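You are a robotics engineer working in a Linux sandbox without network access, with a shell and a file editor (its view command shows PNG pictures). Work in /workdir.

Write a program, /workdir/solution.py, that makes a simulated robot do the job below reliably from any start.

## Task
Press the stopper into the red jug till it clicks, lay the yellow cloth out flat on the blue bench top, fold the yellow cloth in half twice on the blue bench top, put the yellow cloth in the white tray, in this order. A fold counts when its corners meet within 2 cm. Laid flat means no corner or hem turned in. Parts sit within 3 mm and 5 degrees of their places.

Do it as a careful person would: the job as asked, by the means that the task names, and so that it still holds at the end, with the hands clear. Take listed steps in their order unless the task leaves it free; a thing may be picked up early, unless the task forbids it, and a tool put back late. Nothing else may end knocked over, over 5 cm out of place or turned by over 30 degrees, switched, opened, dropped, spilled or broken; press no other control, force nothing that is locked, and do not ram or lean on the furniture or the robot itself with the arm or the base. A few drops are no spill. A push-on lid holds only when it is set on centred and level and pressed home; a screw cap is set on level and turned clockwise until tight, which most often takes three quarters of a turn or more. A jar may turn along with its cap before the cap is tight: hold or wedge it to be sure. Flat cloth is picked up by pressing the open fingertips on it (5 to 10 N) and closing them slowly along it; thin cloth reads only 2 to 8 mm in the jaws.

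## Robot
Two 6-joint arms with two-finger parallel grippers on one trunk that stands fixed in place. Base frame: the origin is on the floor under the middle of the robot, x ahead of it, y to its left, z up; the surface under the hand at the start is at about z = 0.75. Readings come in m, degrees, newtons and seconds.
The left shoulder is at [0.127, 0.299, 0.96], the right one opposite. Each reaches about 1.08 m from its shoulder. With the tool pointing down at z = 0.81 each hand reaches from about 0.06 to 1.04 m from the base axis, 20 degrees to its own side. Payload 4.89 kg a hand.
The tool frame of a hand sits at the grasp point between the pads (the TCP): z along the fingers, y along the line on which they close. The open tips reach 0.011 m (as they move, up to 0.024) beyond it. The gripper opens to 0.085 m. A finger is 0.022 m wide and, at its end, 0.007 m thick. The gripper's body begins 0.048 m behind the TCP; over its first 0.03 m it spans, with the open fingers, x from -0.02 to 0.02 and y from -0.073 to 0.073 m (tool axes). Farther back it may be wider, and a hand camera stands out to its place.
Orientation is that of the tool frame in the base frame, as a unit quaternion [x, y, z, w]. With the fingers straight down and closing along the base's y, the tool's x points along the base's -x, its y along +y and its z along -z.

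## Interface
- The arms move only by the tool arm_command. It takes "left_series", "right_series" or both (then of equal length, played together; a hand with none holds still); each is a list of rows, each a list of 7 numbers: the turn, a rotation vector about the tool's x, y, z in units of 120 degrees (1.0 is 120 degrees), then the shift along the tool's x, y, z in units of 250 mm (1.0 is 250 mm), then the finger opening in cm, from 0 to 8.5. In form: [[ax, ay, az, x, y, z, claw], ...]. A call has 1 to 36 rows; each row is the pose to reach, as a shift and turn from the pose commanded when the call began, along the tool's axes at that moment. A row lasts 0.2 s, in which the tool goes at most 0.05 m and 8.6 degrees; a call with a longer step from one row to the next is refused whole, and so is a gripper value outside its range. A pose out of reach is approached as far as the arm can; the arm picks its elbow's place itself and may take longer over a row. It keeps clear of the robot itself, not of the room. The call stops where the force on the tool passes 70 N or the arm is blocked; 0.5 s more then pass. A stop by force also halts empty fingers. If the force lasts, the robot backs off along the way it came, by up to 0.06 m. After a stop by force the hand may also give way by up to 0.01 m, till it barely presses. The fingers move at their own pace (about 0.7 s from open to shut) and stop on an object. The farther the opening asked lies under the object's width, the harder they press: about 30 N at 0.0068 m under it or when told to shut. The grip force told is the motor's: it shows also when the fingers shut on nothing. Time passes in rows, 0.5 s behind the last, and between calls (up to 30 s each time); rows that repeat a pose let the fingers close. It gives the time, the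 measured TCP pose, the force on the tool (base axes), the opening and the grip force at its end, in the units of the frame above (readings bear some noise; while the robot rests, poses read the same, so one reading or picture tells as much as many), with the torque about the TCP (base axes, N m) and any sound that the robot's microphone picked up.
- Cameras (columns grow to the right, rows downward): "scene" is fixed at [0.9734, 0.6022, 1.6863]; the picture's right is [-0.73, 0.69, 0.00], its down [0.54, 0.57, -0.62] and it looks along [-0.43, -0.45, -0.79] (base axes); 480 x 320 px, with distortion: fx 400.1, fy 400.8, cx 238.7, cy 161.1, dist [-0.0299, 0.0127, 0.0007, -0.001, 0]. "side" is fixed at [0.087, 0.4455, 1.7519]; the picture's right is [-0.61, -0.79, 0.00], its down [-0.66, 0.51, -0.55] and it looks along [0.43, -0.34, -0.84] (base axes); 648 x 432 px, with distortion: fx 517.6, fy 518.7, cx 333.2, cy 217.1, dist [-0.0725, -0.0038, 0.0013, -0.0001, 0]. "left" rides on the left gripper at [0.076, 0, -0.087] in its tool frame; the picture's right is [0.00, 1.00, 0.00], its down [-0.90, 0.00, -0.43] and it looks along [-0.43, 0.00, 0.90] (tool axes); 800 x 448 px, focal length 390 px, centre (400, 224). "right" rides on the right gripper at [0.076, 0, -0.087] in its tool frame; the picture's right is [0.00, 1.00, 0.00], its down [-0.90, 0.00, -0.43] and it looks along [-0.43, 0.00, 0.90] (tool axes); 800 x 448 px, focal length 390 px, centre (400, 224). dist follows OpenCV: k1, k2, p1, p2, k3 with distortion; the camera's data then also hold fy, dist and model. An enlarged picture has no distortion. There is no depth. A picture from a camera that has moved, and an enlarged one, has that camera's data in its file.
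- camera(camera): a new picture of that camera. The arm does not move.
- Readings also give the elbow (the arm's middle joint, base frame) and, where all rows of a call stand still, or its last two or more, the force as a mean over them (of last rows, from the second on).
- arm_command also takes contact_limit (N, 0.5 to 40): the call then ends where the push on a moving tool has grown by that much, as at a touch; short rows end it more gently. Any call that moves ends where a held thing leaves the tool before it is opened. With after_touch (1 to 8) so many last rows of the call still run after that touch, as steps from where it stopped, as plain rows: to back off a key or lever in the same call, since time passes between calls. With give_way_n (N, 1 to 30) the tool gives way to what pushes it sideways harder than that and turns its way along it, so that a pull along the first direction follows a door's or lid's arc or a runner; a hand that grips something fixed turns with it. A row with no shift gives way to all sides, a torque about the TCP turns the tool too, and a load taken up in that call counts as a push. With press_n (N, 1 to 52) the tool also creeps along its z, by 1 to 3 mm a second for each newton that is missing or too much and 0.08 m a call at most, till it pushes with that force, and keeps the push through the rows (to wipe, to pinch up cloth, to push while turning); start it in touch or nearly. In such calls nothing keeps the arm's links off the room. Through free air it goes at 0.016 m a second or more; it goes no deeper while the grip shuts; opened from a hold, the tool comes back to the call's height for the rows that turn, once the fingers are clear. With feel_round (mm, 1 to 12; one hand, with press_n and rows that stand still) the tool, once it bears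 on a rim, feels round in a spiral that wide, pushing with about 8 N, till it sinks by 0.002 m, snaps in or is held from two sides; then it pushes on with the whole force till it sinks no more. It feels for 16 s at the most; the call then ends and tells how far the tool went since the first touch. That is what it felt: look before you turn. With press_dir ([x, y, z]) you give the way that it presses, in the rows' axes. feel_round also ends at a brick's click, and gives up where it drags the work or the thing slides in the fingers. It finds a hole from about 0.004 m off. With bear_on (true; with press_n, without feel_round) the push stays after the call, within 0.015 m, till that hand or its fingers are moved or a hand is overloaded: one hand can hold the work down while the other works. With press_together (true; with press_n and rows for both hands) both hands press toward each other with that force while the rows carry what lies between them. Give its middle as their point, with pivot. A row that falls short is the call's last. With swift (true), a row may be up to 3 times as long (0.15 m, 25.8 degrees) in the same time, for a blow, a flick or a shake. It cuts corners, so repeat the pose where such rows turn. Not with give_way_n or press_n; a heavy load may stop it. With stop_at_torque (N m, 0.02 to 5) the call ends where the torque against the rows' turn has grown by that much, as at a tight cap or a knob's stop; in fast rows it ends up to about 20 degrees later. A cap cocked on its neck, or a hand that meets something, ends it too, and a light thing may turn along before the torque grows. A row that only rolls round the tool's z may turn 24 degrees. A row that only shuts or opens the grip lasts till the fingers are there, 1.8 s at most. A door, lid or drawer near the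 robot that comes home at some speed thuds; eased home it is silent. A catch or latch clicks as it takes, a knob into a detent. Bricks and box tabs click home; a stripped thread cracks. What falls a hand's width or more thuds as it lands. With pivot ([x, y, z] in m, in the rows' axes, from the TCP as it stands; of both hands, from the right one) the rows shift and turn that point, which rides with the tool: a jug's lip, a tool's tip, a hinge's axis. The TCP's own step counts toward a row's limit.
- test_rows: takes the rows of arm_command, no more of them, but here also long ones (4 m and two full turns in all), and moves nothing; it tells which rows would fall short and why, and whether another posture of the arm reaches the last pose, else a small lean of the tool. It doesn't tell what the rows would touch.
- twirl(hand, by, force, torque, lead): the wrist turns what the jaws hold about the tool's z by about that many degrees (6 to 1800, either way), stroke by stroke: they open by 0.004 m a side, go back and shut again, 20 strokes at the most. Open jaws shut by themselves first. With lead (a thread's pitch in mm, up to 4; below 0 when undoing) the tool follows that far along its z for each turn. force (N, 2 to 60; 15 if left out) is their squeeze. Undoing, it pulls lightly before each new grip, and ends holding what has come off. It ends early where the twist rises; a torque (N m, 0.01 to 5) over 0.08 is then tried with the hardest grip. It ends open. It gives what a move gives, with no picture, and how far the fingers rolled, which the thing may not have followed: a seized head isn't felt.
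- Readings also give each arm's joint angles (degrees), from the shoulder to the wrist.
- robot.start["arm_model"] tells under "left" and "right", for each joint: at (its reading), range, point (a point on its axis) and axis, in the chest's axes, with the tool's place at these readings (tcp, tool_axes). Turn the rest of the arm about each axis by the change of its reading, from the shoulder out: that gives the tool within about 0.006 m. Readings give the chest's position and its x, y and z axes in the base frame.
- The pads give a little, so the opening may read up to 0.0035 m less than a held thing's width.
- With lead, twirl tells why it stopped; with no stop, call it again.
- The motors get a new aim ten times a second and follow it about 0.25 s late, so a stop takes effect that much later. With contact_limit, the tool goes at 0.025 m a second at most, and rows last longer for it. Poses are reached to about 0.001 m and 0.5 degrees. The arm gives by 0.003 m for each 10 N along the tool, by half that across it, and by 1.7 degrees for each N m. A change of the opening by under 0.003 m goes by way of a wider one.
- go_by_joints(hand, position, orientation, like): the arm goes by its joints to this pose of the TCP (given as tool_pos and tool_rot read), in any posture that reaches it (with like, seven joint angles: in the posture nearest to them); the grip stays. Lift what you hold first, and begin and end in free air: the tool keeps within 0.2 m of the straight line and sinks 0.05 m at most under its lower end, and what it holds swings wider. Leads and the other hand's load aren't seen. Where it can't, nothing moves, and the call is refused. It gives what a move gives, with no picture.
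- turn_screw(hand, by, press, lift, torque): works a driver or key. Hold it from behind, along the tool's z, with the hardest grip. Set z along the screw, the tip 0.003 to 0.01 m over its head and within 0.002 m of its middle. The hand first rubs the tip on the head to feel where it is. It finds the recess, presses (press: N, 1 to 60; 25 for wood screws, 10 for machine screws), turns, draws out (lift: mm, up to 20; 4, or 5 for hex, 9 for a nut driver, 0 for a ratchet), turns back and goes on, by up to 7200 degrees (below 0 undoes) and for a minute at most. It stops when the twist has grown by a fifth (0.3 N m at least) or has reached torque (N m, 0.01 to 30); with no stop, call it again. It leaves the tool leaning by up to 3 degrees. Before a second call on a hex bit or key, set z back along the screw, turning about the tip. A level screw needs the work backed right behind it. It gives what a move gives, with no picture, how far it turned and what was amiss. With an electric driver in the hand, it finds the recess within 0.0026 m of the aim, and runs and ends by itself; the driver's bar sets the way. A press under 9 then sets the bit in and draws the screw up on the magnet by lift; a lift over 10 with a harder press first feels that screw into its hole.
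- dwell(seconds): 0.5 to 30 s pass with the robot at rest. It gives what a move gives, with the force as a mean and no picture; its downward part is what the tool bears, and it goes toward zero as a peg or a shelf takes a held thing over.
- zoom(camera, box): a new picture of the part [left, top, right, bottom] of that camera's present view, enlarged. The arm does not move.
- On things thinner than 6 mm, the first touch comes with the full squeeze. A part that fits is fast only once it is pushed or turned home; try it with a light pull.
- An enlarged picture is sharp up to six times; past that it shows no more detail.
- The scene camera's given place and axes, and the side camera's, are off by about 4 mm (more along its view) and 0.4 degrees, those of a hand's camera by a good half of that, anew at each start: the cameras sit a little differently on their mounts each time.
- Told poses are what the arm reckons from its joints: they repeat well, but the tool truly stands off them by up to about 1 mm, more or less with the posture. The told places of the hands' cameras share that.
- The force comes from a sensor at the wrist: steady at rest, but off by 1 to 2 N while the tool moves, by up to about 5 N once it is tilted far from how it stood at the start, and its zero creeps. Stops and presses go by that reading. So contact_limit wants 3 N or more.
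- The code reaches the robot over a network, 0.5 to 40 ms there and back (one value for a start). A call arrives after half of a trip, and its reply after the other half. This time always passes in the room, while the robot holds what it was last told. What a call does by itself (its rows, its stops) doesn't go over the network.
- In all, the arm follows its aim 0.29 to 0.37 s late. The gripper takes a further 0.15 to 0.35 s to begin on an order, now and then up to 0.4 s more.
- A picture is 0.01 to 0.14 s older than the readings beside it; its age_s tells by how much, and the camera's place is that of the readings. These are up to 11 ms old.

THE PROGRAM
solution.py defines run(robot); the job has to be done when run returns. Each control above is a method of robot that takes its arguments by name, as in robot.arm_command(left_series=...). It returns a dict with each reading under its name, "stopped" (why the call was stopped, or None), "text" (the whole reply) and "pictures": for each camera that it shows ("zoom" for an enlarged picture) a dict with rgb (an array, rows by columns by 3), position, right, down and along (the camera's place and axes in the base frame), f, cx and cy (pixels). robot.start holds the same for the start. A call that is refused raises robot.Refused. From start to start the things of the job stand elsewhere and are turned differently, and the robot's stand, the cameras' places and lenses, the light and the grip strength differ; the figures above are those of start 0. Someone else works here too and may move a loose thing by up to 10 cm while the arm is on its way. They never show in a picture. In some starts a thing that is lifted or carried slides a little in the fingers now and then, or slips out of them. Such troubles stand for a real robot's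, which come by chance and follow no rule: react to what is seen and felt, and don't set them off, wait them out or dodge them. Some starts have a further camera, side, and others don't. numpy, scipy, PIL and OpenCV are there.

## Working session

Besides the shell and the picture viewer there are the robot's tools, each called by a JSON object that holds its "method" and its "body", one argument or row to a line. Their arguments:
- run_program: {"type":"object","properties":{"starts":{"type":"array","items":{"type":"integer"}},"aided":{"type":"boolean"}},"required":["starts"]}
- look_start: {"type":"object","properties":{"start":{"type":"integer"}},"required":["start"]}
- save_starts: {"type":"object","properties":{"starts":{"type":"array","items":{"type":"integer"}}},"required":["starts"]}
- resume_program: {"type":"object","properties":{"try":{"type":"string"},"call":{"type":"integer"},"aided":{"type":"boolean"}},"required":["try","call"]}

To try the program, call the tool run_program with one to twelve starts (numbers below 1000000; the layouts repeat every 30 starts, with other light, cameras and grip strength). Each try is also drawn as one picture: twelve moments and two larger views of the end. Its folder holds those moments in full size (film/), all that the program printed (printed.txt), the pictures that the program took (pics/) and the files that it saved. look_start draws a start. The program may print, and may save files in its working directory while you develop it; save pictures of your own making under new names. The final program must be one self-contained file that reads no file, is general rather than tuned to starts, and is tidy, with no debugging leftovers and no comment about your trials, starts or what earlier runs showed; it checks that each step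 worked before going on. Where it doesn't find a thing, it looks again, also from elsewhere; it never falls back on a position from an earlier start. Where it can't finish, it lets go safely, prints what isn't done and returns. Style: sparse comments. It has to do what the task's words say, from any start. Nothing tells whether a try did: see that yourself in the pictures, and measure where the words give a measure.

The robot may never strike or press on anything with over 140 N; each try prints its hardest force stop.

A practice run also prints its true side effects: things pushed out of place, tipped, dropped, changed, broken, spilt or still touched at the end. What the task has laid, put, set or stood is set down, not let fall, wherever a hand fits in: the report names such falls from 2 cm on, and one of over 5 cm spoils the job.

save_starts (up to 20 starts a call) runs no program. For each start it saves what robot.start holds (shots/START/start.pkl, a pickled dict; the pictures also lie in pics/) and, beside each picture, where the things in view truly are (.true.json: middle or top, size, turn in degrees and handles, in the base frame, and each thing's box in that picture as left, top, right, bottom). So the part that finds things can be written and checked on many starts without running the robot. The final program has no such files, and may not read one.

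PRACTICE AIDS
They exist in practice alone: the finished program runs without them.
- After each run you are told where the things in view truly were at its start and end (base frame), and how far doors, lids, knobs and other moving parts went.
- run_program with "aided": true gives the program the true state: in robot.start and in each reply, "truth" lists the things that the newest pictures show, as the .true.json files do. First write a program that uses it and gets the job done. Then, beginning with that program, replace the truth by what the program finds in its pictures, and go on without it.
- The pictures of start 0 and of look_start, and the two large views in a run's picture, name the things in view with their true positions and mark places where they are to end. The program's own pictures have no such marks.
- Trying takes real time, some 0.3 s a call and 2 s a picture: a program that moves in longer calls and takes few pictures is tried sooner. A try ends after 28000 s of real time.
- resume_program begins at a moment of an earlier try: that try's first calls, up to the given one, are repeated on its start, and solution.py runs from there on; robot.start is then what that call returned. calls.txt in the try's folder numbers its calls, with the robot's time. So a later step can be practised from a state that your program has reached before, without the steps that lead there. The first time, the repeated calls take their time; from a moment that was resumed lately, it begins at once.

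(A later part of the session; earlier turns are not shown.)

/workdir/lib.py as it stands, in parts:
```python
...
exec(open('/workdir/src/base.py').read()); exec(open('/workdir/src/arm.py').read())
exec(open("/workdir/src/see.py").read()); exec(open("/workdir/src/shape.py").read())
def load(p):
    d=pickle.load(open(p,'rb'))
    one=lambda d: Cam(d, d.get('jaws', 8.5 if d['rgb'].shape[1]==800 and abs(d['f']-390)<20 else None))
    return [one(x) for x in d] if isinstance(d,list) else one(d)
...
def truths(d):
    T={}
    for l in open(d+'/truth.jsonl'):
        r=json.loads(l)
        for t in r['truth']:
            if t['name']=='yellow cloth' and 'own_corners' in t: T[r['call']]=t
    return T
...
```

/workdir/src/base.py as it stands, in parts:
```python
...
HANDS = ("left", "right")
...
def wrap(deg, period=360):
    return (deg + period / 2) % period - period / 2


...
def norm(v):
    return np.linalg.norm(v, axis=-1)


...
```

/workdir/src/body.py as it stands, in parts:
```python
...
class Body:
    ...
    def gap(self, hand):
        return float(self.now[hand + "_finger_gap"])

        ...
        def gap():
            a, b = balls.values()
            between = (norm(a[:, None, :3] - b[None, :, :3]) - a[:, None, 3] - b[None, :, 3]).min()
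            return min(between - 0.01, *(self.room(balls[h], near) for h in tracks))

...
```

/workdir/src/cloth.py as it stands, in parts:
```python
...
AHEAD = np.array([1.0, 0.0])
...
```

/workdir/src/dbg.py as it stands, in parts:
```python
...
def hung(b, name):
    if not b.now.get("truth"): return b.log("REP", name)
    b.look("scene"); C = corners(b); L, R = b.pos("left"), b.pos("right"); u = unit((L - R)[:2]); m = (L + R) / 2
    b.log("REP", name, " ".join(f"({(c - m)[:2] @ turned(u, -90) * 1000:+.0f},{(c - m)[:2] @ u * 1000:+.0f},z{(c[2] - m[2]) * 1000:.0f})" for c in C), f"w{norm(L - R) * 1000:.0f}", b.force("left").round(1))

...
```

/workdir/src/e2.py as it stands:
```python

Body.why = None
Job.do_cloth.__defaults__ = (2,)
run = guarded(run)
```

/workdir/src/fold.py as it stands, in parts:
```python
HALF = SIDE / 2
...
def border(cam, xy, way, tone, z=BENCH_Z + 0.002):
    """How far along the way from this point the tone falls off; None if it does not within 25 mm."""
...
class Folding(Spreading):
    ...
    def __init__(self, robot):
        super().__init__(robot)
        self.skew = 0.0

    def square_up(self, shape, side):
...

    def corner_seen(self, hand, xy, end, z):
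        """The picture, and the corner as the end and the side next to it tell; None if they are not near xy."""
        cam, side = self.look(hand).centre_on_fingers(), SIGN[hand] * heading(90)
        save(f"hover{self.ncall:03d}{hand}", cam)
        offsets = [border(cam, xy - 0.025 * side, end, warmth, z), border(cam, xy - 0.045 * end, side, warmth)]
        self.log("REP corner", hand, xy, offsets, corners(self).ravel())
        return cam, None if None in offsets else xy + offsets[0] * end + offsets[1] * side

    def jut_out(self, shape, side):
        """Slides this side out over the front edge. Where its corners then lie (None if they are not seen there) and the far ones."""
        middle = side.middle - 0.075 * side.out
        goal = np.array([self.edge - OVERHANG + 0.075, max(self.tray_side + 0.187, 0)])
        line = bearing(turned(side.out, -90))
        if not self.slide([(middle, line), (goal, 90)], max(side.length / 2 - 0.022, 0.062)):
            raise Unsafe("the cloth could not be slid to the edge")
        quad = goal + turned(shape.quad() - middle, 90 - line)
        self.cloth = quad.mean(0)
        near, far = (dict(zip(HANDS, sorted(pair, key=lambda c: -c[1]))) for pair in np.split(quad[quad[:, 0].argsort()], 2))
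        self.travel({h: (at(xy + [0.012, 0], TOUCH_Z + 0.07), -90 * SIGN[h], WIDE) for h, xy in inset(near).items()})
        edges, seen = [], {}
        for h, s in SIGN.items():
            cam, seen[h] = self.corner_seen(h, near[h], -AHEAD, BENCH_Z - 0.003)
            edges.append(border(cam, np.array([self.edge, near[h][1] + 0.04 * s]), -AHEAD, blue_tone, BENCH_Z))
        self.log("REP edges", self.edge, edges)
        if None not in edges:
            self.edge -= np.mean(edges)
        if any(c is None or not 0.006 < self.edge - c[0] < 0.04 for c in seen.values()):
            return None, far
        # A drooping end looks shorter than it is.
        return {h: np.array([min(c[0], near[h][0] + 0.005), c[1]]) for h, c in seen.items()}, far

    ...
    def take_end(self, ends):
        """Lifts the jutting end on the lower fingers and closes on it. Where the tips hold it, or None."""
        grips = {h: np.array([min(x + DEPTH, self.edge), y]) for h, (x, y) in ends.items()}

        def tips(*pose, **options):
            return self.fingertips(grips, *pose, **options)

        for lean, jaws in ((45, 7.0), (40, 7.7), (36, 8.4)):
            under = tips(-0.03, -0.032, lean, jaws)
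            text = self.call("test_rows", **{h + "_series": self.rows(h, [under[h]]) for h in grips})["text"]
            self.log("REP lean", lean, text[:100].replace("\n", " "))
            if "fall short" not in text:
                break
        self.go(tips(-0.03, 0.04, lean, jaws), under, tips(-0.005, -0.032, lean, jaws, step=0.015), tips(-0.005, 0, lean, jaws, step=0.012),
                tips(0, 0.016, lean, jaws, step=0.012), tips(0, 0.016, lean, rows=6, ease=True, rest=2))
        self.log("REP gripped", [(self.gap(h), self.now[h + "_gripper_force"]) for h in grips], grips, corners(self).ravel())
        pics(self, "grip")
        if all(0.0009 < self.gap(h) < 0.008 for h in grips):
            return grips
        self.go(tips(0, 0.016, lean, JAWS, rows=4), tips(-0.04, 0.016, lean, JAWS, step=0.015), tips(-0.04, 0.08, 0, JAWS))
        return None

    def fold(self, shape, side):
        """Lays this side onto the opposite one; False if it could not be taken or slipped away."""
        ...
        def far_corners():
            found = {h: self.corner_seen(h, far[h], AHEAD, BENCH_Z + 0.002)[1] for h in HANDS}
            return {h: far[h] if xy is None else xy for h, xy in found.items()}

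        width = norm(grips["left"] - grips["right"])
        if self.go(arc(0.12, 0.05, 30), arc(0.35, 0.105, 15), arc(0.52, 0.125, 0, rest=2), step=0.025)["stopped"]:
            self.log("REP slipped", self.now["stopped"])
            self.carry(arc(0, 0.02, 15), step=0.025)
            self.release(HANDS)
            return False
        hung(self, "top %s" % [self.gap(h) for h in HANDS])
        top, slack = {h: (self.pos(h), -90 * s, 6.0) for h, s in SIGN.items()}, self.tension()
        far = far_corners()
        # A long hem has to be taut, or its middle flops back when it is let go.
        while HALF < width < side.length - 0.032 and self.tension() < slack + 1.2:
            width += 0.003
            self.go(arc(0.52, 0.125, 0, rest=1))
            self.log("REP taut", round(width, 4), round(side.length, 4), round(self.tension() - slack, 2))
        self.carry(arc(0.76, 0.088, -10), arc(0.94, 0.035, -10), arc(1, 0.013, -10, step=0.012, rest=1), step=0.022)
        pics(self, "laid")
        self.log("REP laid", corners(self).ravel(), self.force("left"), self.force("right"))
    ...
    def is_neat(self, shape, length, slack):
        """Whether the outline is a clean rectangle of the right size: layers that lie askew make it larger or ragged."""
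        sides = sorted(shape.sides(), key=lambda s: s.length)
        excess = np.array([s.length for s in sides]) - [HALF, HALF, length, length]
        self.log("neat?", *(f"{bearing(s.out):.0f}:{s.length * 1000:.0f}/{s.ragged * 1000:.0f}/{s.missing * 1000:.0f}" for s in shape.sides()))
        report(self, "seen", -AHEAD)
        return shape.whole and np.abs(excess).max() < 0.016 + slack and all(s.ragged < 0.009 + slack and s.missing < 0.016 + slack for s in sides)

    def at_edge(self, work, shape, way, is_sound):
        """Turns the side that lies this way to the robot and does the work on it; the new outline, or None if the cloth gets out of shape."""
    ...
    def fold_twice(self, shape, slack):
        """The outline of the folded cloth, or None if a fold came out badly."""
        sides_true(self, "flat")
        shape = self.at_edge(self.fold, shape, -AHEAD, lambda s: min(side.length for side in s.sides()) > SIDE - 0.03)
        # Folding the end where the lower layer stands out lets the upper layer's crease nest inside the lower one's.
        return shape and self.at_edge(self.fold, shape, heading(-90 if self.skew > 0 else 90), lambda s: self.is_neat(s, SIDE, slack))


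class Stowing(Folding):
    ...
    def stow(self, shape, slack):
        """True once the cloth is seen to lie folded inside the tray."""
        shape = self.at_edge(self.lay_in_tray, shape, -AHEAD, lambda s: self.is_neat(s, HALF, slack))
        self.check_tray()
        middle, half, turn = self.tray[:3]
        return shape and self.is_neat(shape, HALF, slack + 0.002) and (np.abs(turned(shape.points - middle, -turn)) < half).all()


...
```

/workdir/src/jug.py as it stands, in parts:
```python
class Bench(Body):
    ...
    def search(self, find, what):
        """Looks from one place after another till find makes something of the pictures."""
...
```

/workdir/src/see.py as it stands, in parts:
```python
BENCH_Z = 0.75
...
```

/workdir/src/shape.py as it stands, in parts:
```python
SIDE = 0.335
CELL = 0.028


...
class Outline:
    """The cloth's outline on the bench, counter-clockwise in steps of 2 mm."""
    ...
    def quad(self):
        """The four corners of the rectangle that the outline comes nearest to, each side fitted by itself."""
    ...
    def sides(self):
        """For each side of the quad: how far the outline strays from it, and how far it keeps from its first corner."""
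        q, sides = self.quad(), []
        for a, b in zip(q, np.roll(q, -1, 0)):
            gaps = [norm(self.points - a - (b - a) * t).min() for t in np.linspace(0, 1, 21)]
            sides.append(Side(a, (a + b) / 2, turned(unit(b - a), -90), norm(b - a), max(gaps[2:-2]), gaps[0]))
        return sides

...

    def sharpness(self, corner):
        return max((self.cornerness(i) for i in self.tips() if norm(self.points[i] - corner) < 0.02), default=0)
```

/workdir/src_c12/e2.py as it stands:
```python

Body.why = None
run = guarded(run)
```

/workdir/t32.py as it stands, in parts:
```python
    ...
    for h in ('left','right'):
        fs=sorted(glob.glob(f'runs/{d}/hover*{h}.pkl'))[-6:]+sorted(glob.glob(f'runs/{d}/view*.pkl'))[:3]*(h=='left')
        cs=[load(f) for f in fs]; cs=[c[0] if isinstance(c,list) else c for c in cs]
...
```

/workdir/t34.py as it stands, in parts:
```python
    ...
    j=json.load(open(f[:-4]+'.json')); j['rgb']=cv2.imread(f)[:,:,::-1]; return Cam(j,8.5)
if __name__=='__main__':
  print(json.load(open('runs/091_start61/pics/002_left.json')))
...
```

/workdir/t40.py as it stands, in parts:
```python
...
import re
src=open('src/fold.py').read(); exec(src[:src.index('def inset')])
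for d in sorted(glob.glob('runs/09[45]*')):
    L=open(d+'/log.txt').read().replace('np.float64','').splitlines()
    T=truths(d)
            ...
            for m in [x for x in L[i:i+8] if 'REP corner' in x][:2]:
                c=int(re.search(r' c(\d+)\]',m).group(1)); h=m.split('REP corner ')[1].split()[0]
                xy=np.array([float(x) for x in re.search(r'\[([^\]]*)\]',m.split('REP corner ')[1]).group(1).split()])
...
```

```bash
cd /workdir && cat > t41.py <<'E'
from lib import *
import re
def stray(self, lines=True):
    m=self.map; q=self.quad()
    r,g=m.rgb[...,0],m.rgb[...,1]
    tint=(r-g)/(r+8)
    depth=cv2.distanceTransform(self.mask.astype(np.uint8),cv2.DIST_L2,3)*m.res
    inner=depth>0.011
    line=inner&(tint>np.median(tint[inner])+0.055)
    xy=m.xy[line]
    counts=[max(round(norm(q[1]-q[0])/(SIDE/4)),1),max(round(norm(q[2]-q[1])/(SIDE/4)),1)]
    H=cv2.getPerspectiveTransform(q.astype(np.float32),np.float32([[0,0],[1,0],[1,1],[0,1]])*np.float32(counts))
    if not len(xy): return 0,0,line
    uv=cv2.perspectiveTransform(xy[None].astype(np.float32),H)[0]
    off=np.abs(uv-np.round(uv)).min(1)*SIDE/4
    return np.percentile(off,[90,97,99.5])*1000,[(off>t).sum() for t in (0.008,0.011,0.014)],line
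if __name__=='__main__':
  for d in sorted(glob.glob('runs/09*'))+sorted(glob.glob('runs/08[6-9]*')):
    if not os.path.exists(d+'/log.txt'): continue
    L=open(d+'/log.txt').read().replace('np.float64','').splitlines()
    T=truths(d); done=set()
    for i,l in enumerate(L):
        if 'neat?' in l:
            c=int(re.search(r' c(\d+)\]',l).group(1))
            vs=[int(os.path.basename(f)[4:7]) for f in glob.glob(d+'/view*.pkl')]
            v=max([x for x in vs if x<=c],default=None)
            if v is None or v in done: continue
            done.add(v)
            cams=load(f'{d}/view{v:03d}.pkl')
            k=max(k for k in T if k<=v); C=np.array(T[k]['own_corners'])
            o=Outline(cams,np.array(T[k]['middle'][:2]) if 'middle' in T[k] else C[:,:2].mean(0),0.32,np.array([[0.2,-1],[1.3,1]]))
            D=norm(C[:,None]-C[None]); 
            big=o.area>0.38*SIDE**2
            sp=min(max(D[0,1],D[2,3]),max(D[0,3],D[1,2])) if big else D.max()
            s=stray(o)
            print(d[5:],v,'strip' if big else 'square','%3.0f'%(sp*1000),np.round(s[0]),np.array(s[1]),l.split('neat?')[1])
E
python3 t41.py
```

```text
090_start53 31 square   5 [7. 8. 8.] [36  0  0]  -93:170/1/4 -5:169/2/1 86:173/1/6 176:171/2/4
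092_start51 26 strip  10 [14. 16. 18.] [2363 1686  576]  -177:342/1/5 -88:161/4/0 2:337/3/2 90:166/2/4
092_start51 33 strip  10 [13. 14. 15.] [2399 1317  110]  -179:166/2/7 -89:337/1/3 -0:166/6/1 91:340/1/4
092_start51 58 square  16 [17. 19. 20.] [1296 1070  623]  179:173/1/1 -88:166/2/5 -1:168/6/1 90:166/1/4
092_start51 67 square  16 [17. 19. 21.] [1486 1230  758]  -179:166/1/4 -90:173/1/2 2:165/1/6 90:171/2/5
092_start51 78 square  36 [28. 33. 36.] [2312 1906 1548]  -174:188/2/6 -80:167/2/6 6:168/2/2 93:169/1/0
093_start51 24 strip  68 [16. 20. 28.] [2339 1657 1120]  -178:340/2/6 -89:163/4/1 1:333/3/2 88:167/3/4
093_start51 31 strip  69 [17. 21. 25.] [2015 1456 1210]  180:164/1/1 -88:342/1/4 3:166/9/8 92:334/1/4
094_start51 33 strip  10 [ 8. 10. 11.] [403  20   0]  -177:338/2/5 -88:163/4/1 2:338/4/2 92:167/2/0
094_start51 40 strip   9 [ 7.  9. 10.] [351   0   0]  180:163/1/1 -89:341/2/4 2:168/2/1 92:334/2/4
094_start51 65 square  13 [ 8. 10. 11.] [241   0   0]  180:170/1/3 -90:170/2/2 2:169/1/3 89:166/1/1
094_start51 90 square   8 [7. 8. 9.] [81  0  0]  -91:174/1/3 1:171/2/3 90:167/1/1 179:168/1/2
095_start100 158 strip  20 [4. 5. 6.] [0 0 0]  -178:331/1/3 -89:163/4/2 1:339/3/1 94:166/1/2
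095_start100 165 strip  21 [5. 6. 8.] [23  0  0]  -92:330/2/3 -5:160/4/0 87:343/3/2 179:166/2/1
095_start100 186 square 188 [34. 38. 41.] [1210 1085 1014]  -177:168/1/3 -85:163/2/2 2:164/4/2 94:163/1/4
095_start100 206 square  22 [17. 18. 20.] [1951 1572  949]  -100:140/5/10 -9:177/2/5 85:184/3/5 -175:167/11/7
095_start100 321 strip  12 [6. 7. 8.] [34  0  0]  -180:335/2/3 -89:167/1/4 1:336/1/5 91:166/1/4
095_start100 328 strip  12 [7. 7. 8.] [72  0  0]  -92:336/2/2 -1:166/2/3 89:338/1/5 179:163/1/3
095_start100 349 square  20 [7. 8. 9.] [43  0  0]  -91:165/1/3 -4:167/2/3 88:168/1/4 177:168/1/2
095_start100 369 square  10 [6. 7. 7.] [4 0 0]  -178:172/2/2 -88:169/1/1 0:175/2/3 92:176/2/4
095_start59 133 strip   5 [6. 7. 7.] [0 0 0]  -89:167/1/3 0:335/2/2 91:166/2/1 180:336/1/2
095_start59 140 strip   5 [6. 6. 7.] [0 0 0]  -90:335/1/1 1:165/3/2 89:335/1/2 -179:166/1/3
095_start59 161 square   8 [4. 5. 6.] [0 0 0]  -92:167/2/3 -3:167/2/3 87:167/2/2 177:168/1/3
095_start59 181 square   8 [5. 6. 7.] [0 0 0]  -177:168/2/1 -88:173/1/2 4:173/1/5 94:169/2/2
095_start61 146 strip  12 [7. 8. 9.] [304   0   0]  -88:164/2/4 -0:336/2/1 91:167/2/1 -180:337/2/4
095_start61 153 strip  11 [7. 8. 9.] [174   0   0]  -92:336/3/4 -0:164/4/5 88:333/1/1 179:166/1/4
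095_start61 174 square  12 [6. 7. 8.] [0 0 0]  -175:168/1/3 -85:166/1/2 2:165/1/1 94:172/2/4
095_start61 194 square  24 [ 9.  9. 10.] [281   0   0]  -179:172/3/7 -88:167/1/3 -6:162/8/0 88:185/5/13
095_start65 149 strip  14 [5. 6. 6.] [0 0 0]  -90:166/1/3 -0:334/2/3 88:168/1/2 180:338/3/7
095_start65 156 strip  15 [5. 6. 6.] [0 0 0]  -179:167/2/2 -89:336/3/5 1:166/1/4 90:336/2/2
095_start65 177 square  10 [ 9. 10. 10.] [237   0   0]  -180:172/1/4 -89:166/2/3 -0:166/1/2 89:169/1/2
095_start65 197 square  11 [6. 7. 8.] [0 0 0]  -178:174/1/4 -89:172/2/2 1:179/1/5 92:175/1/3
095_start72 163 strip   7 [ 7.  8. 10.] [202   0   0]  -179:335/2/3 -89:168/2/4 2:334/2/5 91:165/2/3
095_start72 170 strip   6 [7. 8. 9.] [190   0   0]  -179:164/3/6 -89:335/1/2 0:165/2/4 91:338/2/4
095_start72 191 square   7 [5. 5. 6.] [0 0 0]  -179:171/1/3 -88:168/1/5 2:169/2/2 92:167/1/4
095_start72 211 square   6 [6. 6. 7.] [0 0 0]  -179:170/1/3 -90:169/1/2 1:173/4/2 91:170/1/5
095_start84 271 strip  27 [6. 7. 8.] [0 0 0]  180:334/3/4 -90:163/2/5 -0:333/7/4 90:165/4/1
095_start84 278 strip  26 [5. 5. 6.] [0 0 0]  -179:161/2/6 -90:335/5/3 1:167/7/3 91:336/4/3
095_start84 299 square  21 [6. 7. 8.] [3 0 0]  -98:167/1/1 -6:167/6/4 80:168/1/1 174:172/1/5
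095_start84 319 square  19 [ 6. 10. 12.] [106  35   0]  -94:171/2/1 -0:176/5/9 89:170/1/2 179:170/1/5
088_start53 32 square  11 [7. 8. 9.] [115   0   0]  -107:170/1/3 -18:170/1/2 73:173/2/3 163:171/1/4
```

```bash
cd /workdir && cp -r src src_c13 && python3 - <<'E'
import re
p='src/shape.py'; s=open(p).read()
s=s.replace('''    def sharpness(self, corner):''','''    def stray(self):
        """The area of pattern lines that lie off the grid which the outline gives, as on a flap or a shifted layer."""
        m, quad = self.map, self.quad()
        tint = (m.rgb[..., 0] - m.rgb[..., 1]) / (m.rgb[..., 0] + 8)
        inner = cv2.distanceTransform(self.mask.astype(np.uint8), cv2.DIST_L2, 3) * m.res > 0.011
        lines = m.xy[inner & (tint > np.median(tint[self.mask]) + 0.055)]
        cells = np.maximum(np.round(norm(np.diff(quad[:3], axis=0)) / GRID), 1)
        frame = cv2.getPerspectiveTransform(np.float32(quad), np.float32(cells * [[0, 0], [1, 0], [1, 1], [0, 1]]))
        u, v, w = frame @ np.c_[lines, np.ones(len(lines))].T
        return (np.abs(wrap(np.array([u, v]) / w, 1)).min(0) * GRID > 0.014).sum() * m.res ** 2

    def sharpness(self, corner):''')
s=s.replace("CELL = 0.028\n","GRID = SIDE / 4\nCELL = 0.028\n")
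open(p,'w').write(s)
p='src/fold.py'; s=open(p).read()
s=s.replace('''    def corner_seen(self, hand, xy, end, z):''','''    def corner_seen(self, hand, xy, end, z, back):''')
s=s.replace("border(cam, xy - 0.045 * end, side, warmth)]","border(cam, xy - back * end, side, warmth)]")
s=s.replace("self.corner_seen(h, near[h], -AHEAD, BENCH_Z - 0.003)","self.corner_seen(h, near[h], -AHEAD, BENCH_Z - 0.003, 0.045)")
s=s.replace("self.corner_seen(h, far[h], AHEAD, BENCH_Z + 0.002)[1]","self.corner_seen(h, far[h], AHEAD, BENCH_Z + 0.002, 0.025)[1]")
s=s.replace('''        self.skew = 0.0
''','''        self.skew = self.held = 0.0
''')
s=s.replace('''        if all(0.0009 < self.gap(h) < 0.008 for h in grips):
            return grips
''','''        if all(self.held + 0.00015 < self.gap(h) < 0.008 for h in grips):
            return grips
''')
s=s.replace('''        """Lifts the jutting end on the lower fingers and closes on it. Where the tips hold it, or None."""''','''        """Lifts the jutting end on the lower fingers and closes on it. Where the tips hold it; None unless it is thicker than the last one held."""''')
s=s.replace('''        hung(self, "top %s" % [self.gap(h) for h in HANDS])
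''','''        hung(self, "top %s" % [self.gap(h) for h in HANDS])
        self.held = min(self.gap(h) for h in HANDS)
''')
s=s.replace('''        return shape.whole and np.abs(excess).max() < 0.016 + slack and all(s.ragged < 0.009 + slack and s.missing < 0.016 + slack for s in sides)''','''        self.log("stray", shape.stray() * 1e6)
        return (shape.whole and np.abs(excess).max() < 0.012 + slack and shape.stray() < 6e-5 + 0.1 * slack
                and all(s.ragged < 0.006 + slack and s.missing < 0.01 + slack for s in sides))''')
s=s.replace('''"""Whether the outline is a clean rectangle of the right size: layers that lie askew make it larger or ragged."""''','''"""Whether the cloth is a clean rectangle of the right size: layers that lie askew make it larger or ragged."""''')
s=s.replace('''        shape = self.at_edge(self.fold, shape, -AHEAD, lambda s: min(side.length for side in s.sides()) > SIDE - 0.03)
''','''        sides, self.held = shape.sides(), 0.0008
        # The hem that stays on the bench is not stretched, so the straightest one is left there.
        k = max((k for k in range(4) if sides[k].out[0] < 0.2), key=lambda k: min(sides[k - 2].length, SIDE - 0.005) - 0.004 * sides[k].out[0])
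        shape = self.at_edge(self.fold, shape, sides[k].out, lambda s: min(side.length for side in s.sides()) > SIDE - 0.03)
''')
s=s.replace("self.is_neat(shape, HALF, slack + 0.002)","self.is_neat(shape, HALF, slack + 0.001)")
open(p,'w').write(s)
E
git diff --no-index --stat src_c13 src; cat src/arm.py src/body.py src/jug.py
```

```text
class Arm:
    """Joint model of one arm, for reach and clearance checks."""

    def __init__(self, start, hand):
        m = start["arm_model"][hand]
        chest, axes = np.array(start["chest position"]), np.array(start["chest axes"])
        self.keep = [i for i, r in enumerate(m["range"]) if r[1] > r[0]]
        self.at = np.radians(m["at"])[self.keep]
        self.range = np.radians(m["range"])[self.keep]
        self.point = np.array(m["point"])[self.keep] @ axes + chest
        self.axis = np.array([unit(a) for a in np.array(m["axis"])[self.keep] @ axes])
        self.tcp = np.array(m["tcp"]) @ axes + chest
        self.tool = Rotation.from_quat(start[hand + "_tool_rot"]).as_matrix()
        self.cross = np.array([np.cross(np.eye(3), a) for a in self.axis])

    def forward(self, q):
        R, t = np.eye(3), np.zeros(3)
        points, axes = [], []
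        for p, a, K, d in zip(self.point, self.axis, self.cross, q - self.at):
            points.append(R @ p + t)
            axes.append(R @ a)
            R = R @ (np.eye(3) + np.sin(d) * K + (1 - np.cos(d)) * K @ K)
            t = points[-1] - R @ p
        return R @ self.tcp + t, R @ self.tool, np.array(points), np.array(axes)

    def solve(self, p, r, q):
        goal = r.as_matrix()
        for _ in range(40):
            tcp, R, points, axes = self.forward(q)
            err = np.r_[p - tcp, 0.3 * cv2.Rodrigues(goal @ R.T)[0].ravel()]
            if np.linalg.norm(err) < 5e-4:
                return q if q[2] > np.radians(14) and abs(np.sin(q[4])) > 0.25 else None
            J = np.vstack([np.cross(axes, tcp - points).T, 0.3 * axes.T])
            dq = J.T @ np.linalg.solve(J @ J.T + 1e-4 * np.eye(6), err)
            q = np.clip(q + dq * min(1, 0.4 / np.abs(dq).max()), self.range[:, 0], self.range[:, 1])
        return None

    def spheres(self, q, claw):
        """Rows of x, y, z and radius that cover the arm from the elbow down."""
        tcp, R, points, _ = self.forward(q)
        elbow, wrist1, wrist2 = points[2:5]
        hub = tcp - 0.242 * R[:, 2]
        balls = [(*(elbow + (wrist1 - elbow) * t), 0.045) for t in np.linspace(0, 1, 8)]
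        balls += [(*elbow, 0.07), (*wrist1, 0.055), (*(wrist1 + wrist2) / 2, 0.045), (*wrist2, 0.048), (*hub, 0.048)]
        balls += [(*(tcp - d * R[:, 2]), 0.043) for d in (0.09, 0.13, 0.18)]
        balls += [(*(tcp + R @ [0.076, 0, -0.087]), 0.032)]
        for side in (-1, 1):
            balls += [(*(tcp + R @ [0, side * (claw / 200 + out), z]), r)
                      for out, z, r in ((0.004, 0.01, 0.013), (0.014, -0.02, 0.018), (0.012, -0.05, 0.022))]
        return np.array(balls)


class Failed(Exception):
    pass


class Unsafe(Failed):
    pass


class Body:
    """Motion in the base frame. A pose is (position, (yaw, pitch, roll), claw in cm)."""

    def __init__(self, robot):
        self.robot = robot
        self.now = robot.start
        self.claw = {h: 8.5 for h in HANDS}
        self.arms = {h: Arm(robot.start, h) for h in HANDS}
        self.gains = {h: white_balance(robot.start["pictures"][h]) for h in HANDS}
        self.bench = None
        self.tray = None
        self.jug = None
        self.handle = None
        self.clicked = False

    def pos(self, hand):
        return np.array(self.now[hand + "_tool_pos"], float)

    def rot(self, hand):
        return Rotation.from_quat(self.now[hand + "_tool_rot"])

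    def gap(self, hand):
        return float(self.now[hand + "_finger_gap"])

    def force(self, hand):
        return np.array(self.now[hand + "_contact_force"], float)

    def joints(self, hand):
        return np.radians(self.now[hand + "_joint angles"])[self.arms[hand].keep]

    def attitude(self, hand):
        """Yaw, pitch and roll, with the yaw counted as the wrist has wound it."""
        a, q = angles(self.rot(hand)), np.degrees(self.joints(hand))
        wound = (q[0] - q[5]) * self.arms[hand].axis[0, 2]
        a[0] = wound + wrap(a[0] - wound)
        return a

    def solve(self, hand, p, a):
        a, q = np.r_[a, 0, 0][:3], self.joints(hand)
        q[5] = q[0] - np.radians(a[0]) * self.arms[hand].axis[0, 2]
        return self.arms[hand].solve(p, down(*a), q)

    def call(self, name, **args):
        reply = getattr(self.robot, name)(**args)
        if "left_tool_pos" in reply:
            self.now = reply
        self.clicked |= "snap" in reply["text"]
        return reply

    def look(self, camera):
        return Cam(self.call("camera", camera=camera)["pictures"][camera], self.claw.get(camera), self.gains.get(camera, 1.0))

    def zoom(self, camera, box):
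        return Cam(self.call("zoom", camera=camera, box=[int(round(b)) for b in box])["pictures"]["zoom"])

    def rows(self, hand, poses):
        p0, r0 = self.pos(hand), self.rot(hand).inv()
        return [[*((r0 * down(*a)).as_rotvec(degrees=True) / 120).tolist(), *(r0.apply(p - p0) / 0.25).tolist(), float(c)]
                for p, a, c in poses]

    def play(self, tracks, **options):
        n = len(next(iter(tracks.values())))
        for i in range(0, n, 36):
            part = {h: t[i:i + 36] for h, t in tracks.items()}
            reply = self.call("arm_command", **{h + "_series": self.rows(h, t) for h, t in part.items()}, **options)
            for h, t in part.items():
                self.claw[h] = t[-1][2]
            if reply["stopped"]:
                break
        return reply

    def plan(self, legs, step=0.042, turn=7.5):
        """Cuts legs, each {hand: pose} with None for 'as it is', into rows."""
        state = {h: (self.pos(h), self.attitude(h), self.claw[h]) for h in HANDS if any(h in leg for leg in legs)}
        tracks = {h: [] for h in state}
        for leg in legs:
            goal, n = {}, leg.get("rows", 1)
            for h, old in state.items():
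                p, a, c = (o if v is None else v for o, v in zip(old, tuple(leg.get(h, ())) + (None,) * 3))
                goal[h] = (np.array(p, float), np.r_[a, 0, 0][:3].astype(float), c)
                n = max(n, norm(goal[h][0] - old[0]) / leg.get("step", step), norm(goal[h][1] - old[1]) / turn)
            n = int(np.ceil(n))
            for h, (p0, a0, c0) in state.items():
                p1, a1, c1 = goal[h]
                for t in np.arange(1, n + 1) / n:
                    tracks[h].append((p0 + (p1 - p0) * t, a0 + (a1 - a0) * t, c0 + (c1 - c0) * t if leg.get("ease") else c1))
                tracks[h] += [tracks[h][-1]] * leg.get("rest", 0)
            state = goal
        return tracks

    def room(self, balls, near=None):
        """The least gap between these spheres and the walls or the jug."""
        p, r = balls[:, :3], balls[:, 3]
        gaps = [1.0]
        if self.bench is not None:
            gaps += [(p[:, 1] - r - self.bench[0, 1]).min() + 0.01, (self.bench[1, 0] - p[:, 0] - r).min() - 0.02]
        if self.tray is not None and near != "tray":
            middle, half, turn = self.tray[:3]
            out = np.abs(turned(p[:, :2] - middle, -turn)) - half
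            out = np.where(out.max(1) > 0, norm(np.maximum(out, 0)), np.maximum(-out.max(1) - 0.006, 0))
            gaps.append((np.hypot(out, np.maximum(p[:, 2] - TRAY_RIM, 0)) - r).min() - 0.004)
        if self.jug is not None and near != "jug":
            posts = [(self.jug, 0.037, JUG_TOP - 0.07), (self.jug, 0.028, JUG_TOP - 0.025)]
            if self.handle is None:
                posts += [(self.jug, 0.065, JUG_TOP - 0.065)]
            else:
                posts += [(self.jug + d * heading(self.handle), 0.016, JUG_TOP - 0.03) for d in (0.047, -0.03)]
            for xy, radius, top in posts:
                gaps.append((np.hypot(norm(p[:, :2] - xy), np.maximum(p[:, 2] - top, 0)) - radius - r).min())
        return min(gaps)

    def safe(self, tracks, near=None, margin=0.006):
        """Whether all rows are in reach and clear of the walls, the jug and the other arm."""
        q = {h: self.joints(h) for h in HANDS}
        balls = {h: self.arms[h].spheres(q[h], self.claw[h]) for h in HANDS}

        def gap():
            a, b = balls.values()
            between = (norm(a[:, None, :3] - b[None, :, :3]) - a[:, None, 3] - b[None, :, 3]).min()
            return min(between - 0.01, *(self.room(balls[h], near) for h in tracks))

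        least = min(margin, gap() - 0.002)
        for row in zip(*tracks.values()):
            for h, (p, a, claw) in zip(tracks, row):
                q[h] = self.arms[h].solve(p, down(*a), q[h])
                if q[h] is None:
                    self.why = ("reach", h, p, a)
                    return False
                balls[h] = self.arms[h].spheres(q[h], claw)
            if gap() < least:
                self.why = ("gap", gap(), [self.room(balls[h], near) for h in tracks], row)
                return False
        return True

    def go(self, *legs, step=0.042, turn=7.5, near=None, **options):
        tracks = self.plan(legs, step, turn)
        if not self.safe(tracks, near):
            raise Unsafe("no clear way for the arm")
        return self.play(tracks, **options)

    def move(self, hand, p=None, a=None, claw=None, rows=1, rest=0, **options):
        return self.go({hand: (p, a, claw), "rows": rows, "rest": rest}, **options)

    def within_reach(self, hand, p, a):
        """The point, drawn toward the shoulder as far as the arm needs."""
        arm, p = self.arms[hand], np.array(p, float)
        for _ in range(30):
            q = self.solve(hand, p, a)
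            if q is not None and q[2] > np.radians(20):
                break
            p[:2] += 0.012 * unit(arm.point[0, :2] - p[:2])
        return p

    def route(self, goals, then=(), floor=BENCH_Z + 0.11):
        """Legs that bring the hands to their goals over whatever stands between, or None."""
        for height in (floor, JUG_TOP + 0.05, JUG_TOP + 0.11):
            for turn_late in (False, True):
                rise, cross = {}, {}
                for h, (p, a, claw) in goals.items():
                    here, now = self.pos(h), self.attitude(h)
                    a = now if a is None else a
                    if here[2] < height - 0.005 and (norm(here[:2] - p[:2]) > 0.02 or abs(now[0] - np.ravel(a)[0]) > 10):
                        rise[h] = (self.within_reach(h, at(here, height), now),)
                        cross[h] = (self.within_reach(h, at(p, max(height, p[2])), a), None if turn_late else a, claw)
                    elif here[2] >= height - 0.005:
                        cross[h] = (self.within_reach(h, at(p, max(height, p[2])), a), None if turn_late else a, claw)
                legs = [leg for leg in (rise, cross) if leg] + [dict(goals, rest=1)]
                if self.safe(self.plan(legs + list(then))):
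                    return legs
        return None

    def travel(self, goals, **options):
        legs = self.route(goals, **options)
        if legs is None:
            raise Unsafe("no clear way for the arm")
        return self.go(*legs)


class Bench(Body):
    """Finds the things on the bench."""

    def __init__(self, robot):
        super().__init__(robot)
        self.views = []
        self.lens_error = np.zeros(2)

    def aside(self, hand):
        y = 0.5 if hand == "left" else max(self.bench[0, 1] + 0.15, -0.48)
        return np.array([0.46, y, JUG_TOP + 0.11]), (0, 0, 0), 8.5

    def survey(self, ahead=0.64, left=0.0):
        goals = {"left": (np.array([ahead, 0.27 + left, 1.2]), (0, -22), None),
                 "right": (np.array([ahead, -0.14 + min(left, 0) / 2, 1.2]), (0, -22), 8.5)}
        self.travel({h: (self.within_reach(h, p, a), a, c) for h, (p, a, c) in goals.items()})
        self.views = [self.look(h) for h in HANDS]
        return self.views

    def search(self, find, what):
        """Looks from one place after another till find makes something of the pictures."""
        for place in (None, (0.64, 0), (0.52, 0.13), (0.76, 0.1), (0.52, -0.12), (0.76, -0.1)):
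            try:
                views = self.views if place is None else self.survey(*place)
            except Unsafe:
                continue
            for cam in views:
                found = find(cam)
                if found is not None:
                    return found
        raise Failed(f"the {what} was not found")

    def overview(self):
        first = [Cam(self.robot.start["pictures"][h], 8.5) for h in HANDS]
        self.bench = self.search(lambda cam: find_bench(first + self.views), "blue bench top")
        self.bench[1, 0] = max(self.bench[1, 0], self.bench[0, 0] + BENCH_DEPTH)

        def tray(cam):
            found = find_tray(cam, self.bench)
            return found if found is not None and found[1].min() > 0.08 else None

        self.tray = self.search(tray, "white tray")


class JugWork(Bench):
    HAND = "left"

    def __init__(self, robot):
        super().__init__(robot)
        self.stoppered = False
        self.home = None

    def free_yaw(self, xy, z, claw, prefer=0.0):
        """The yaw nearest to the preferred one that leaves the most room at this place."""
        arm, options = self.arms[self.HAND], []
        for yaw in np.arange(-135, 136, 15.0):
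            q = self.solve(self.HAND, at(xy, z), yaw)
            if q is not None:
                options.append((min(self.room(arm.spheres(q, claw)), 0.035) - 0.00005 * abs(yaw - prefer), yaw))
        if not options:
            raise Failed("the stopper is out of reach")
        return max(options)[1]

    def seen_at(self, xy):
        return xy - turned(self.lens_error, self.attitude(self.HAND)[0])

    def neck_from(self, xy, yaw):
        """Looks down on the jug: the picture and the neck's place in it. Notes whether the stopper sits there."""
        self.travel({self.HAND: (at(xy, JUG_TOP + 0.08), yaw, 8.5), "right": self.aside("right")})
        cam = self.look(self.HAND)
        mouth = find_mouth(cam, xy)
        knob, score = find_knob(cam, xy)
        self.stoppered = mouth is None and score > 0.55
        self.log("neck", mouth, knob, score)
        return cam, knob if self.stoppered else mouth

    def locate_jug(self):
        """Looks at the neck from two opposite sides, which also tells how the camera sits."""
        def red(_):
            return max(filter(None, (find_red(cam, self.bench) for cam in self.views)), key=lambda f: f[1], default=None)

        for yaw in (-90, -90, -60, -120, -75):
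            guess = self.search(red, "red jug")[0]
            self.views, self.jug, self.handle = [], guess, None
            first, neck = self.neck_from(guess, yaw)
            if neck is not None and norm(neck - guess) > 0.035:
                first, neck = self.neck_from(neck, yaw)
            if neck is None:
                continue
            second, again = self.neck_from(2 * neck - self.pos(self.HAND)[:2], yaw + 180)
            if again is not None and norm(again - neck) < 0.016:
                self.jug = (neck + again) / 2
                self.lens_error = turned((neck - again) / 2, -yaw)
                self.handle = find_handle([first, second], self.jug)
                return
        raise Failed("the jug's mouth was not found")

    def check_jug(self):
        """Ends above the jug, lined up with its handle, and sure of where it stands."""
        for _ in range(3):
            if self.handle is not None:
                neck = self.neck_from(self.jug, wrap(self.handle, 180))[1]
                if neck is not None and norm(self.seen_at(neck) - self.jug) < 0.008:
                    self.jug = self.seen_at(neck)
                    return
            self.views = []
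            self.locate_jug()
        raise Failed("the jug was not found again")

    def stopper_in_view(self, cam):
        xy, score = find_stopper(cam, self.bench.mean(0), (self.bench[1] - self.bench[0]) / 2, self.bench)
        return xy if score > 0.82 and (self.jug is None or norm(xy - self.jug) > 0.05) else None

    def take_stopper(self, xy):
        hand, grip_z = self.HAND, BENCH_Z + STOPPER_H + 0.001
        for _ in range(6):
            if xy is None:
                self.views = []
                xy = self.search(self.stopper_in_view, "stopper")
            yaw = self.free_yaw(xy, grip_z, 7.5, self.attitude(hand)[0])
            self.travel({hand: (at(xy, BENCH_Z + 0.12), yaw, 7.5)})
            found, score = find_stopper(self.look(hand), xy, 0.12, self.bench)
            if score < 0.8:
                xy = None
                continue
            moved, xy = norm(found - xy) > 0.02, self.seen_at(found)
            if moved:
                continue
            self.go({hand: (at(xy, grip_z + 0.04),)}, {hand: (at(xy, grip_z),), "step": 0.014})
            self.move(hand, claw=3.8)
            if abs(self.gap(hand) - 2 * STOPPER_R) < 0.005:
                return
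            self.go({hand: (None, None, 7.5)}, {hand: (at(xy, BENCH_Z + 0.12),)})
        raise Failed("the stopper could not be picked up")

    def set_stopper(self):
        """Sets the held stopper into the mouth; False if it was lost on the way."""
        hand = self.HAND
        seat = self.pos(hand)[2] - BENCH_Z + MOUTH_Z - 0.004
        self.move(hand, at(self.pos(hand), seat + 0.08))
        for _ in range(5):
            if self.gap(hand) > 2 * STOPPER_R - 0.006:
                self.move(hand, at(self.jug, seat + 0.08), rest=1, near="jug")
            if self.gap(hand) < 2 * STOPPER_R - 0.006:
                return False
            mouth = find_mouth(self.look(hand), self.jug)
            self.log("mouth", None if mouth is None else self.seen_at(mouth) - self.jug)
            if mouth is None:
                self.views = []
                self.jug, self.handle = self.search(lambda cam: find_red(cam, self.bench), "red jug")[0], None
                continue
            off, self.jug = norm(self.seen_at(mouth) - self.jug), self.seen_at(mouth)
            if off > 0.008:
                self.handle = None
            if off < 0.003:
                break
        else:
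            raise Failed("the jug's mouth was not found")
        self.move(hand, at(self.jug, seat + 0.022), rest=1, near="jug")
        self.move(hand, at(self.jug, seat - 0.018), step=0.003, contact_limit=4, near="jug")
        self.log("touch", self.pos(hand)[2] - seat)
        if self.pos(hand)[2] > seat + 0.007:
            self.move(hand, rows=3, press_n=8, feel_round=4, near="jug")
        self.move(hand, claw=6.5, near="jug")
        self.move(hand, at(self.jug, JUG_TOP + 0.08), near="jug")
        return True

    def push_stopper(self):
        """Presses on the stopper with the shut fingertips; True if it has clicked home."""
        hand = self.HAND
        self.move(hand, at(self.jug, JUG_TOP + 0.045), None, 0.0, rest=3, near="jug")
        self.move(hand, at(self.jug, JUG_TOP + 0.018), step=0.004, contact_limit=4, near="jug")
        if self.force(hand)[2] > 1 or self.now["stopped"]:
            self.move(hand, rows=5, press_n=25, near="jug")
        home = abs(self.pos(hand)[2] - JUG_TOP - 0.025) < 0.0015
        self.log("top", self.pos(hand)[2], self.clicked)
        self.move(hand, at(self.jug, JUG_TOP + 0.08), near="jug")
        return self.clicked or home

    def stopper_jug(self):
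        xy = self.search(self.stopper_in_view, "stopper")
        self.locate_jug()
        for _ in range(5):
            if not self.stoppered:
                self.take_stopper(xy)
                xy, self.clicked = None, False
                self.set_stopper()
            self.check_jug()
            if self.stoppered and self.push_stopper():
                return
        raise Failed("the stopper did not click home")

    def carry_jug(self, way, yaw):
        """Carries the jug in short legs and sets it down early if it slides in the fingers, before its foot can drag far."""
        hand, gap, z = self.HAND, self.gap(self.HAND), self.pos(self.HAND)[2]
        track = self.plan([{hand: (at(self.jug, z + 0.015),)}] + [{hand: (at(xy, z + 0.015), yaw)} for xy in way], 0.013, 4)[hand]
        if not self.safe({hand: track}, "jug"):
            way = []
        for i in range(0, len(track) if way else 0, 2):
            if self.play({hand: track[i:i + 2]})["stopped"] or abs(self.gap(hand) - gap) > 0.0012:
                self.log("REP jug slid", gap, self.gap(hand))
                self.play({hand: [track[i]]})
                break
        self.move(hand, at(self.pos(hand), z - 0.004), step=0.003, contact_limit=4, near="jug")
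        self.log("jug down", self.pos(hand)[2] - z)

    def shift_jug(self, goal, handle=None):
        """Moves the jug along the bench's front edge till it is seen to stand at the goal."""
        hand = self.HAND
        for _ in range(10):
            self.check_jug()
            self.home = self.home or (self.jug, self.handle)
            turn = 0 if handle is None else wrap(handle - self.handle)
            if norm(self.jug - goal) < 0.015 and abs(turn) < 12:
                return
            lane = np.array([self.bench[0, 0] + 0.085, min(self.jug[1], goal[1])])
            lane[0] = min(lane[0], max(self.jug[0], goal[0]))
            yaw = self.attitude(hand)[0]
            self.move(hand, at(self.jug, BENCH_Z + 0.175), None, WIDE, step=0.025, near="jug", rest=1)
            self.move(hand, claw=3.0, near="jug")
            self.carry_jug([lane, goal] if abs(self.jug[1] - goal[1]) > 0.05 else [goal], yaw + turn)
            self.jug, self.handle = self.pos(hand)[:2], self.handle + self.attitude(hand)[0] - yaw
            self.move(hand, claw=WIDE, near="jug")
            self.move(hand, at(self.jug, JUG_TOP + 0.08), near="jug")
        raise Failed("the jug could not be moved")

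    def park_jug(self):
        self.shift_jug(np.array([self.bench[0, 0] + 0.065, self.bench[1, 1] - 0.07]))

    def return_jug(self):
        if self.home:
            self.shift_jug(*self.home)bash: git: command not found
```

```bash
cd /workdir && python3 - <<'E'
p='src/fold.py'; s=open(p).read()
s=s.replace('''        self.held = min(self.gap(h) for h in HANDS)
''','''        self.held = min((self.gap(h) for h in HANDS if self.now[h + "_gripper_force"] > 20), default=self.held)
''')
open(p,'w').write(s)
E
cat > t42.py <<'E'
from lib import *
for f in ['runs/095_start100/view186.pkl','runs/095_start100/view349.pkl','runs/095_start59/view133.pkl','runs/093_start51/view024.pkl','runs/095_start65/view197.pkl']:
    c=load(f); o=Outline(c,(0.65,0),(0.45,0.6),np.array([[0.2,-1],[1.3,1]])); print(f,o.stray()*1e6)
E
python3 t42.py; python3 tidy.py; sh mk.sh src/dbg.py src/e2.py; sed -i 's/(2,)/(3,)/' src/e2.py; sh mk.sh src/dbg.py src/e2.py
```

```text
runs/095_start100/view186.pkl 1005.0
runs/095_start100/view349.pkl 0.0
runs/095_start59/view133.pkl 0.0
runs/093_start51/view024.pkl 1122.0
runs/095_start65/view197.pkl 0.0
1577 lines; longest 148
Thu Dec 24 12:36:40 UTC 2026
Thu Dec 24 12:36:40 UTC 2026
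```

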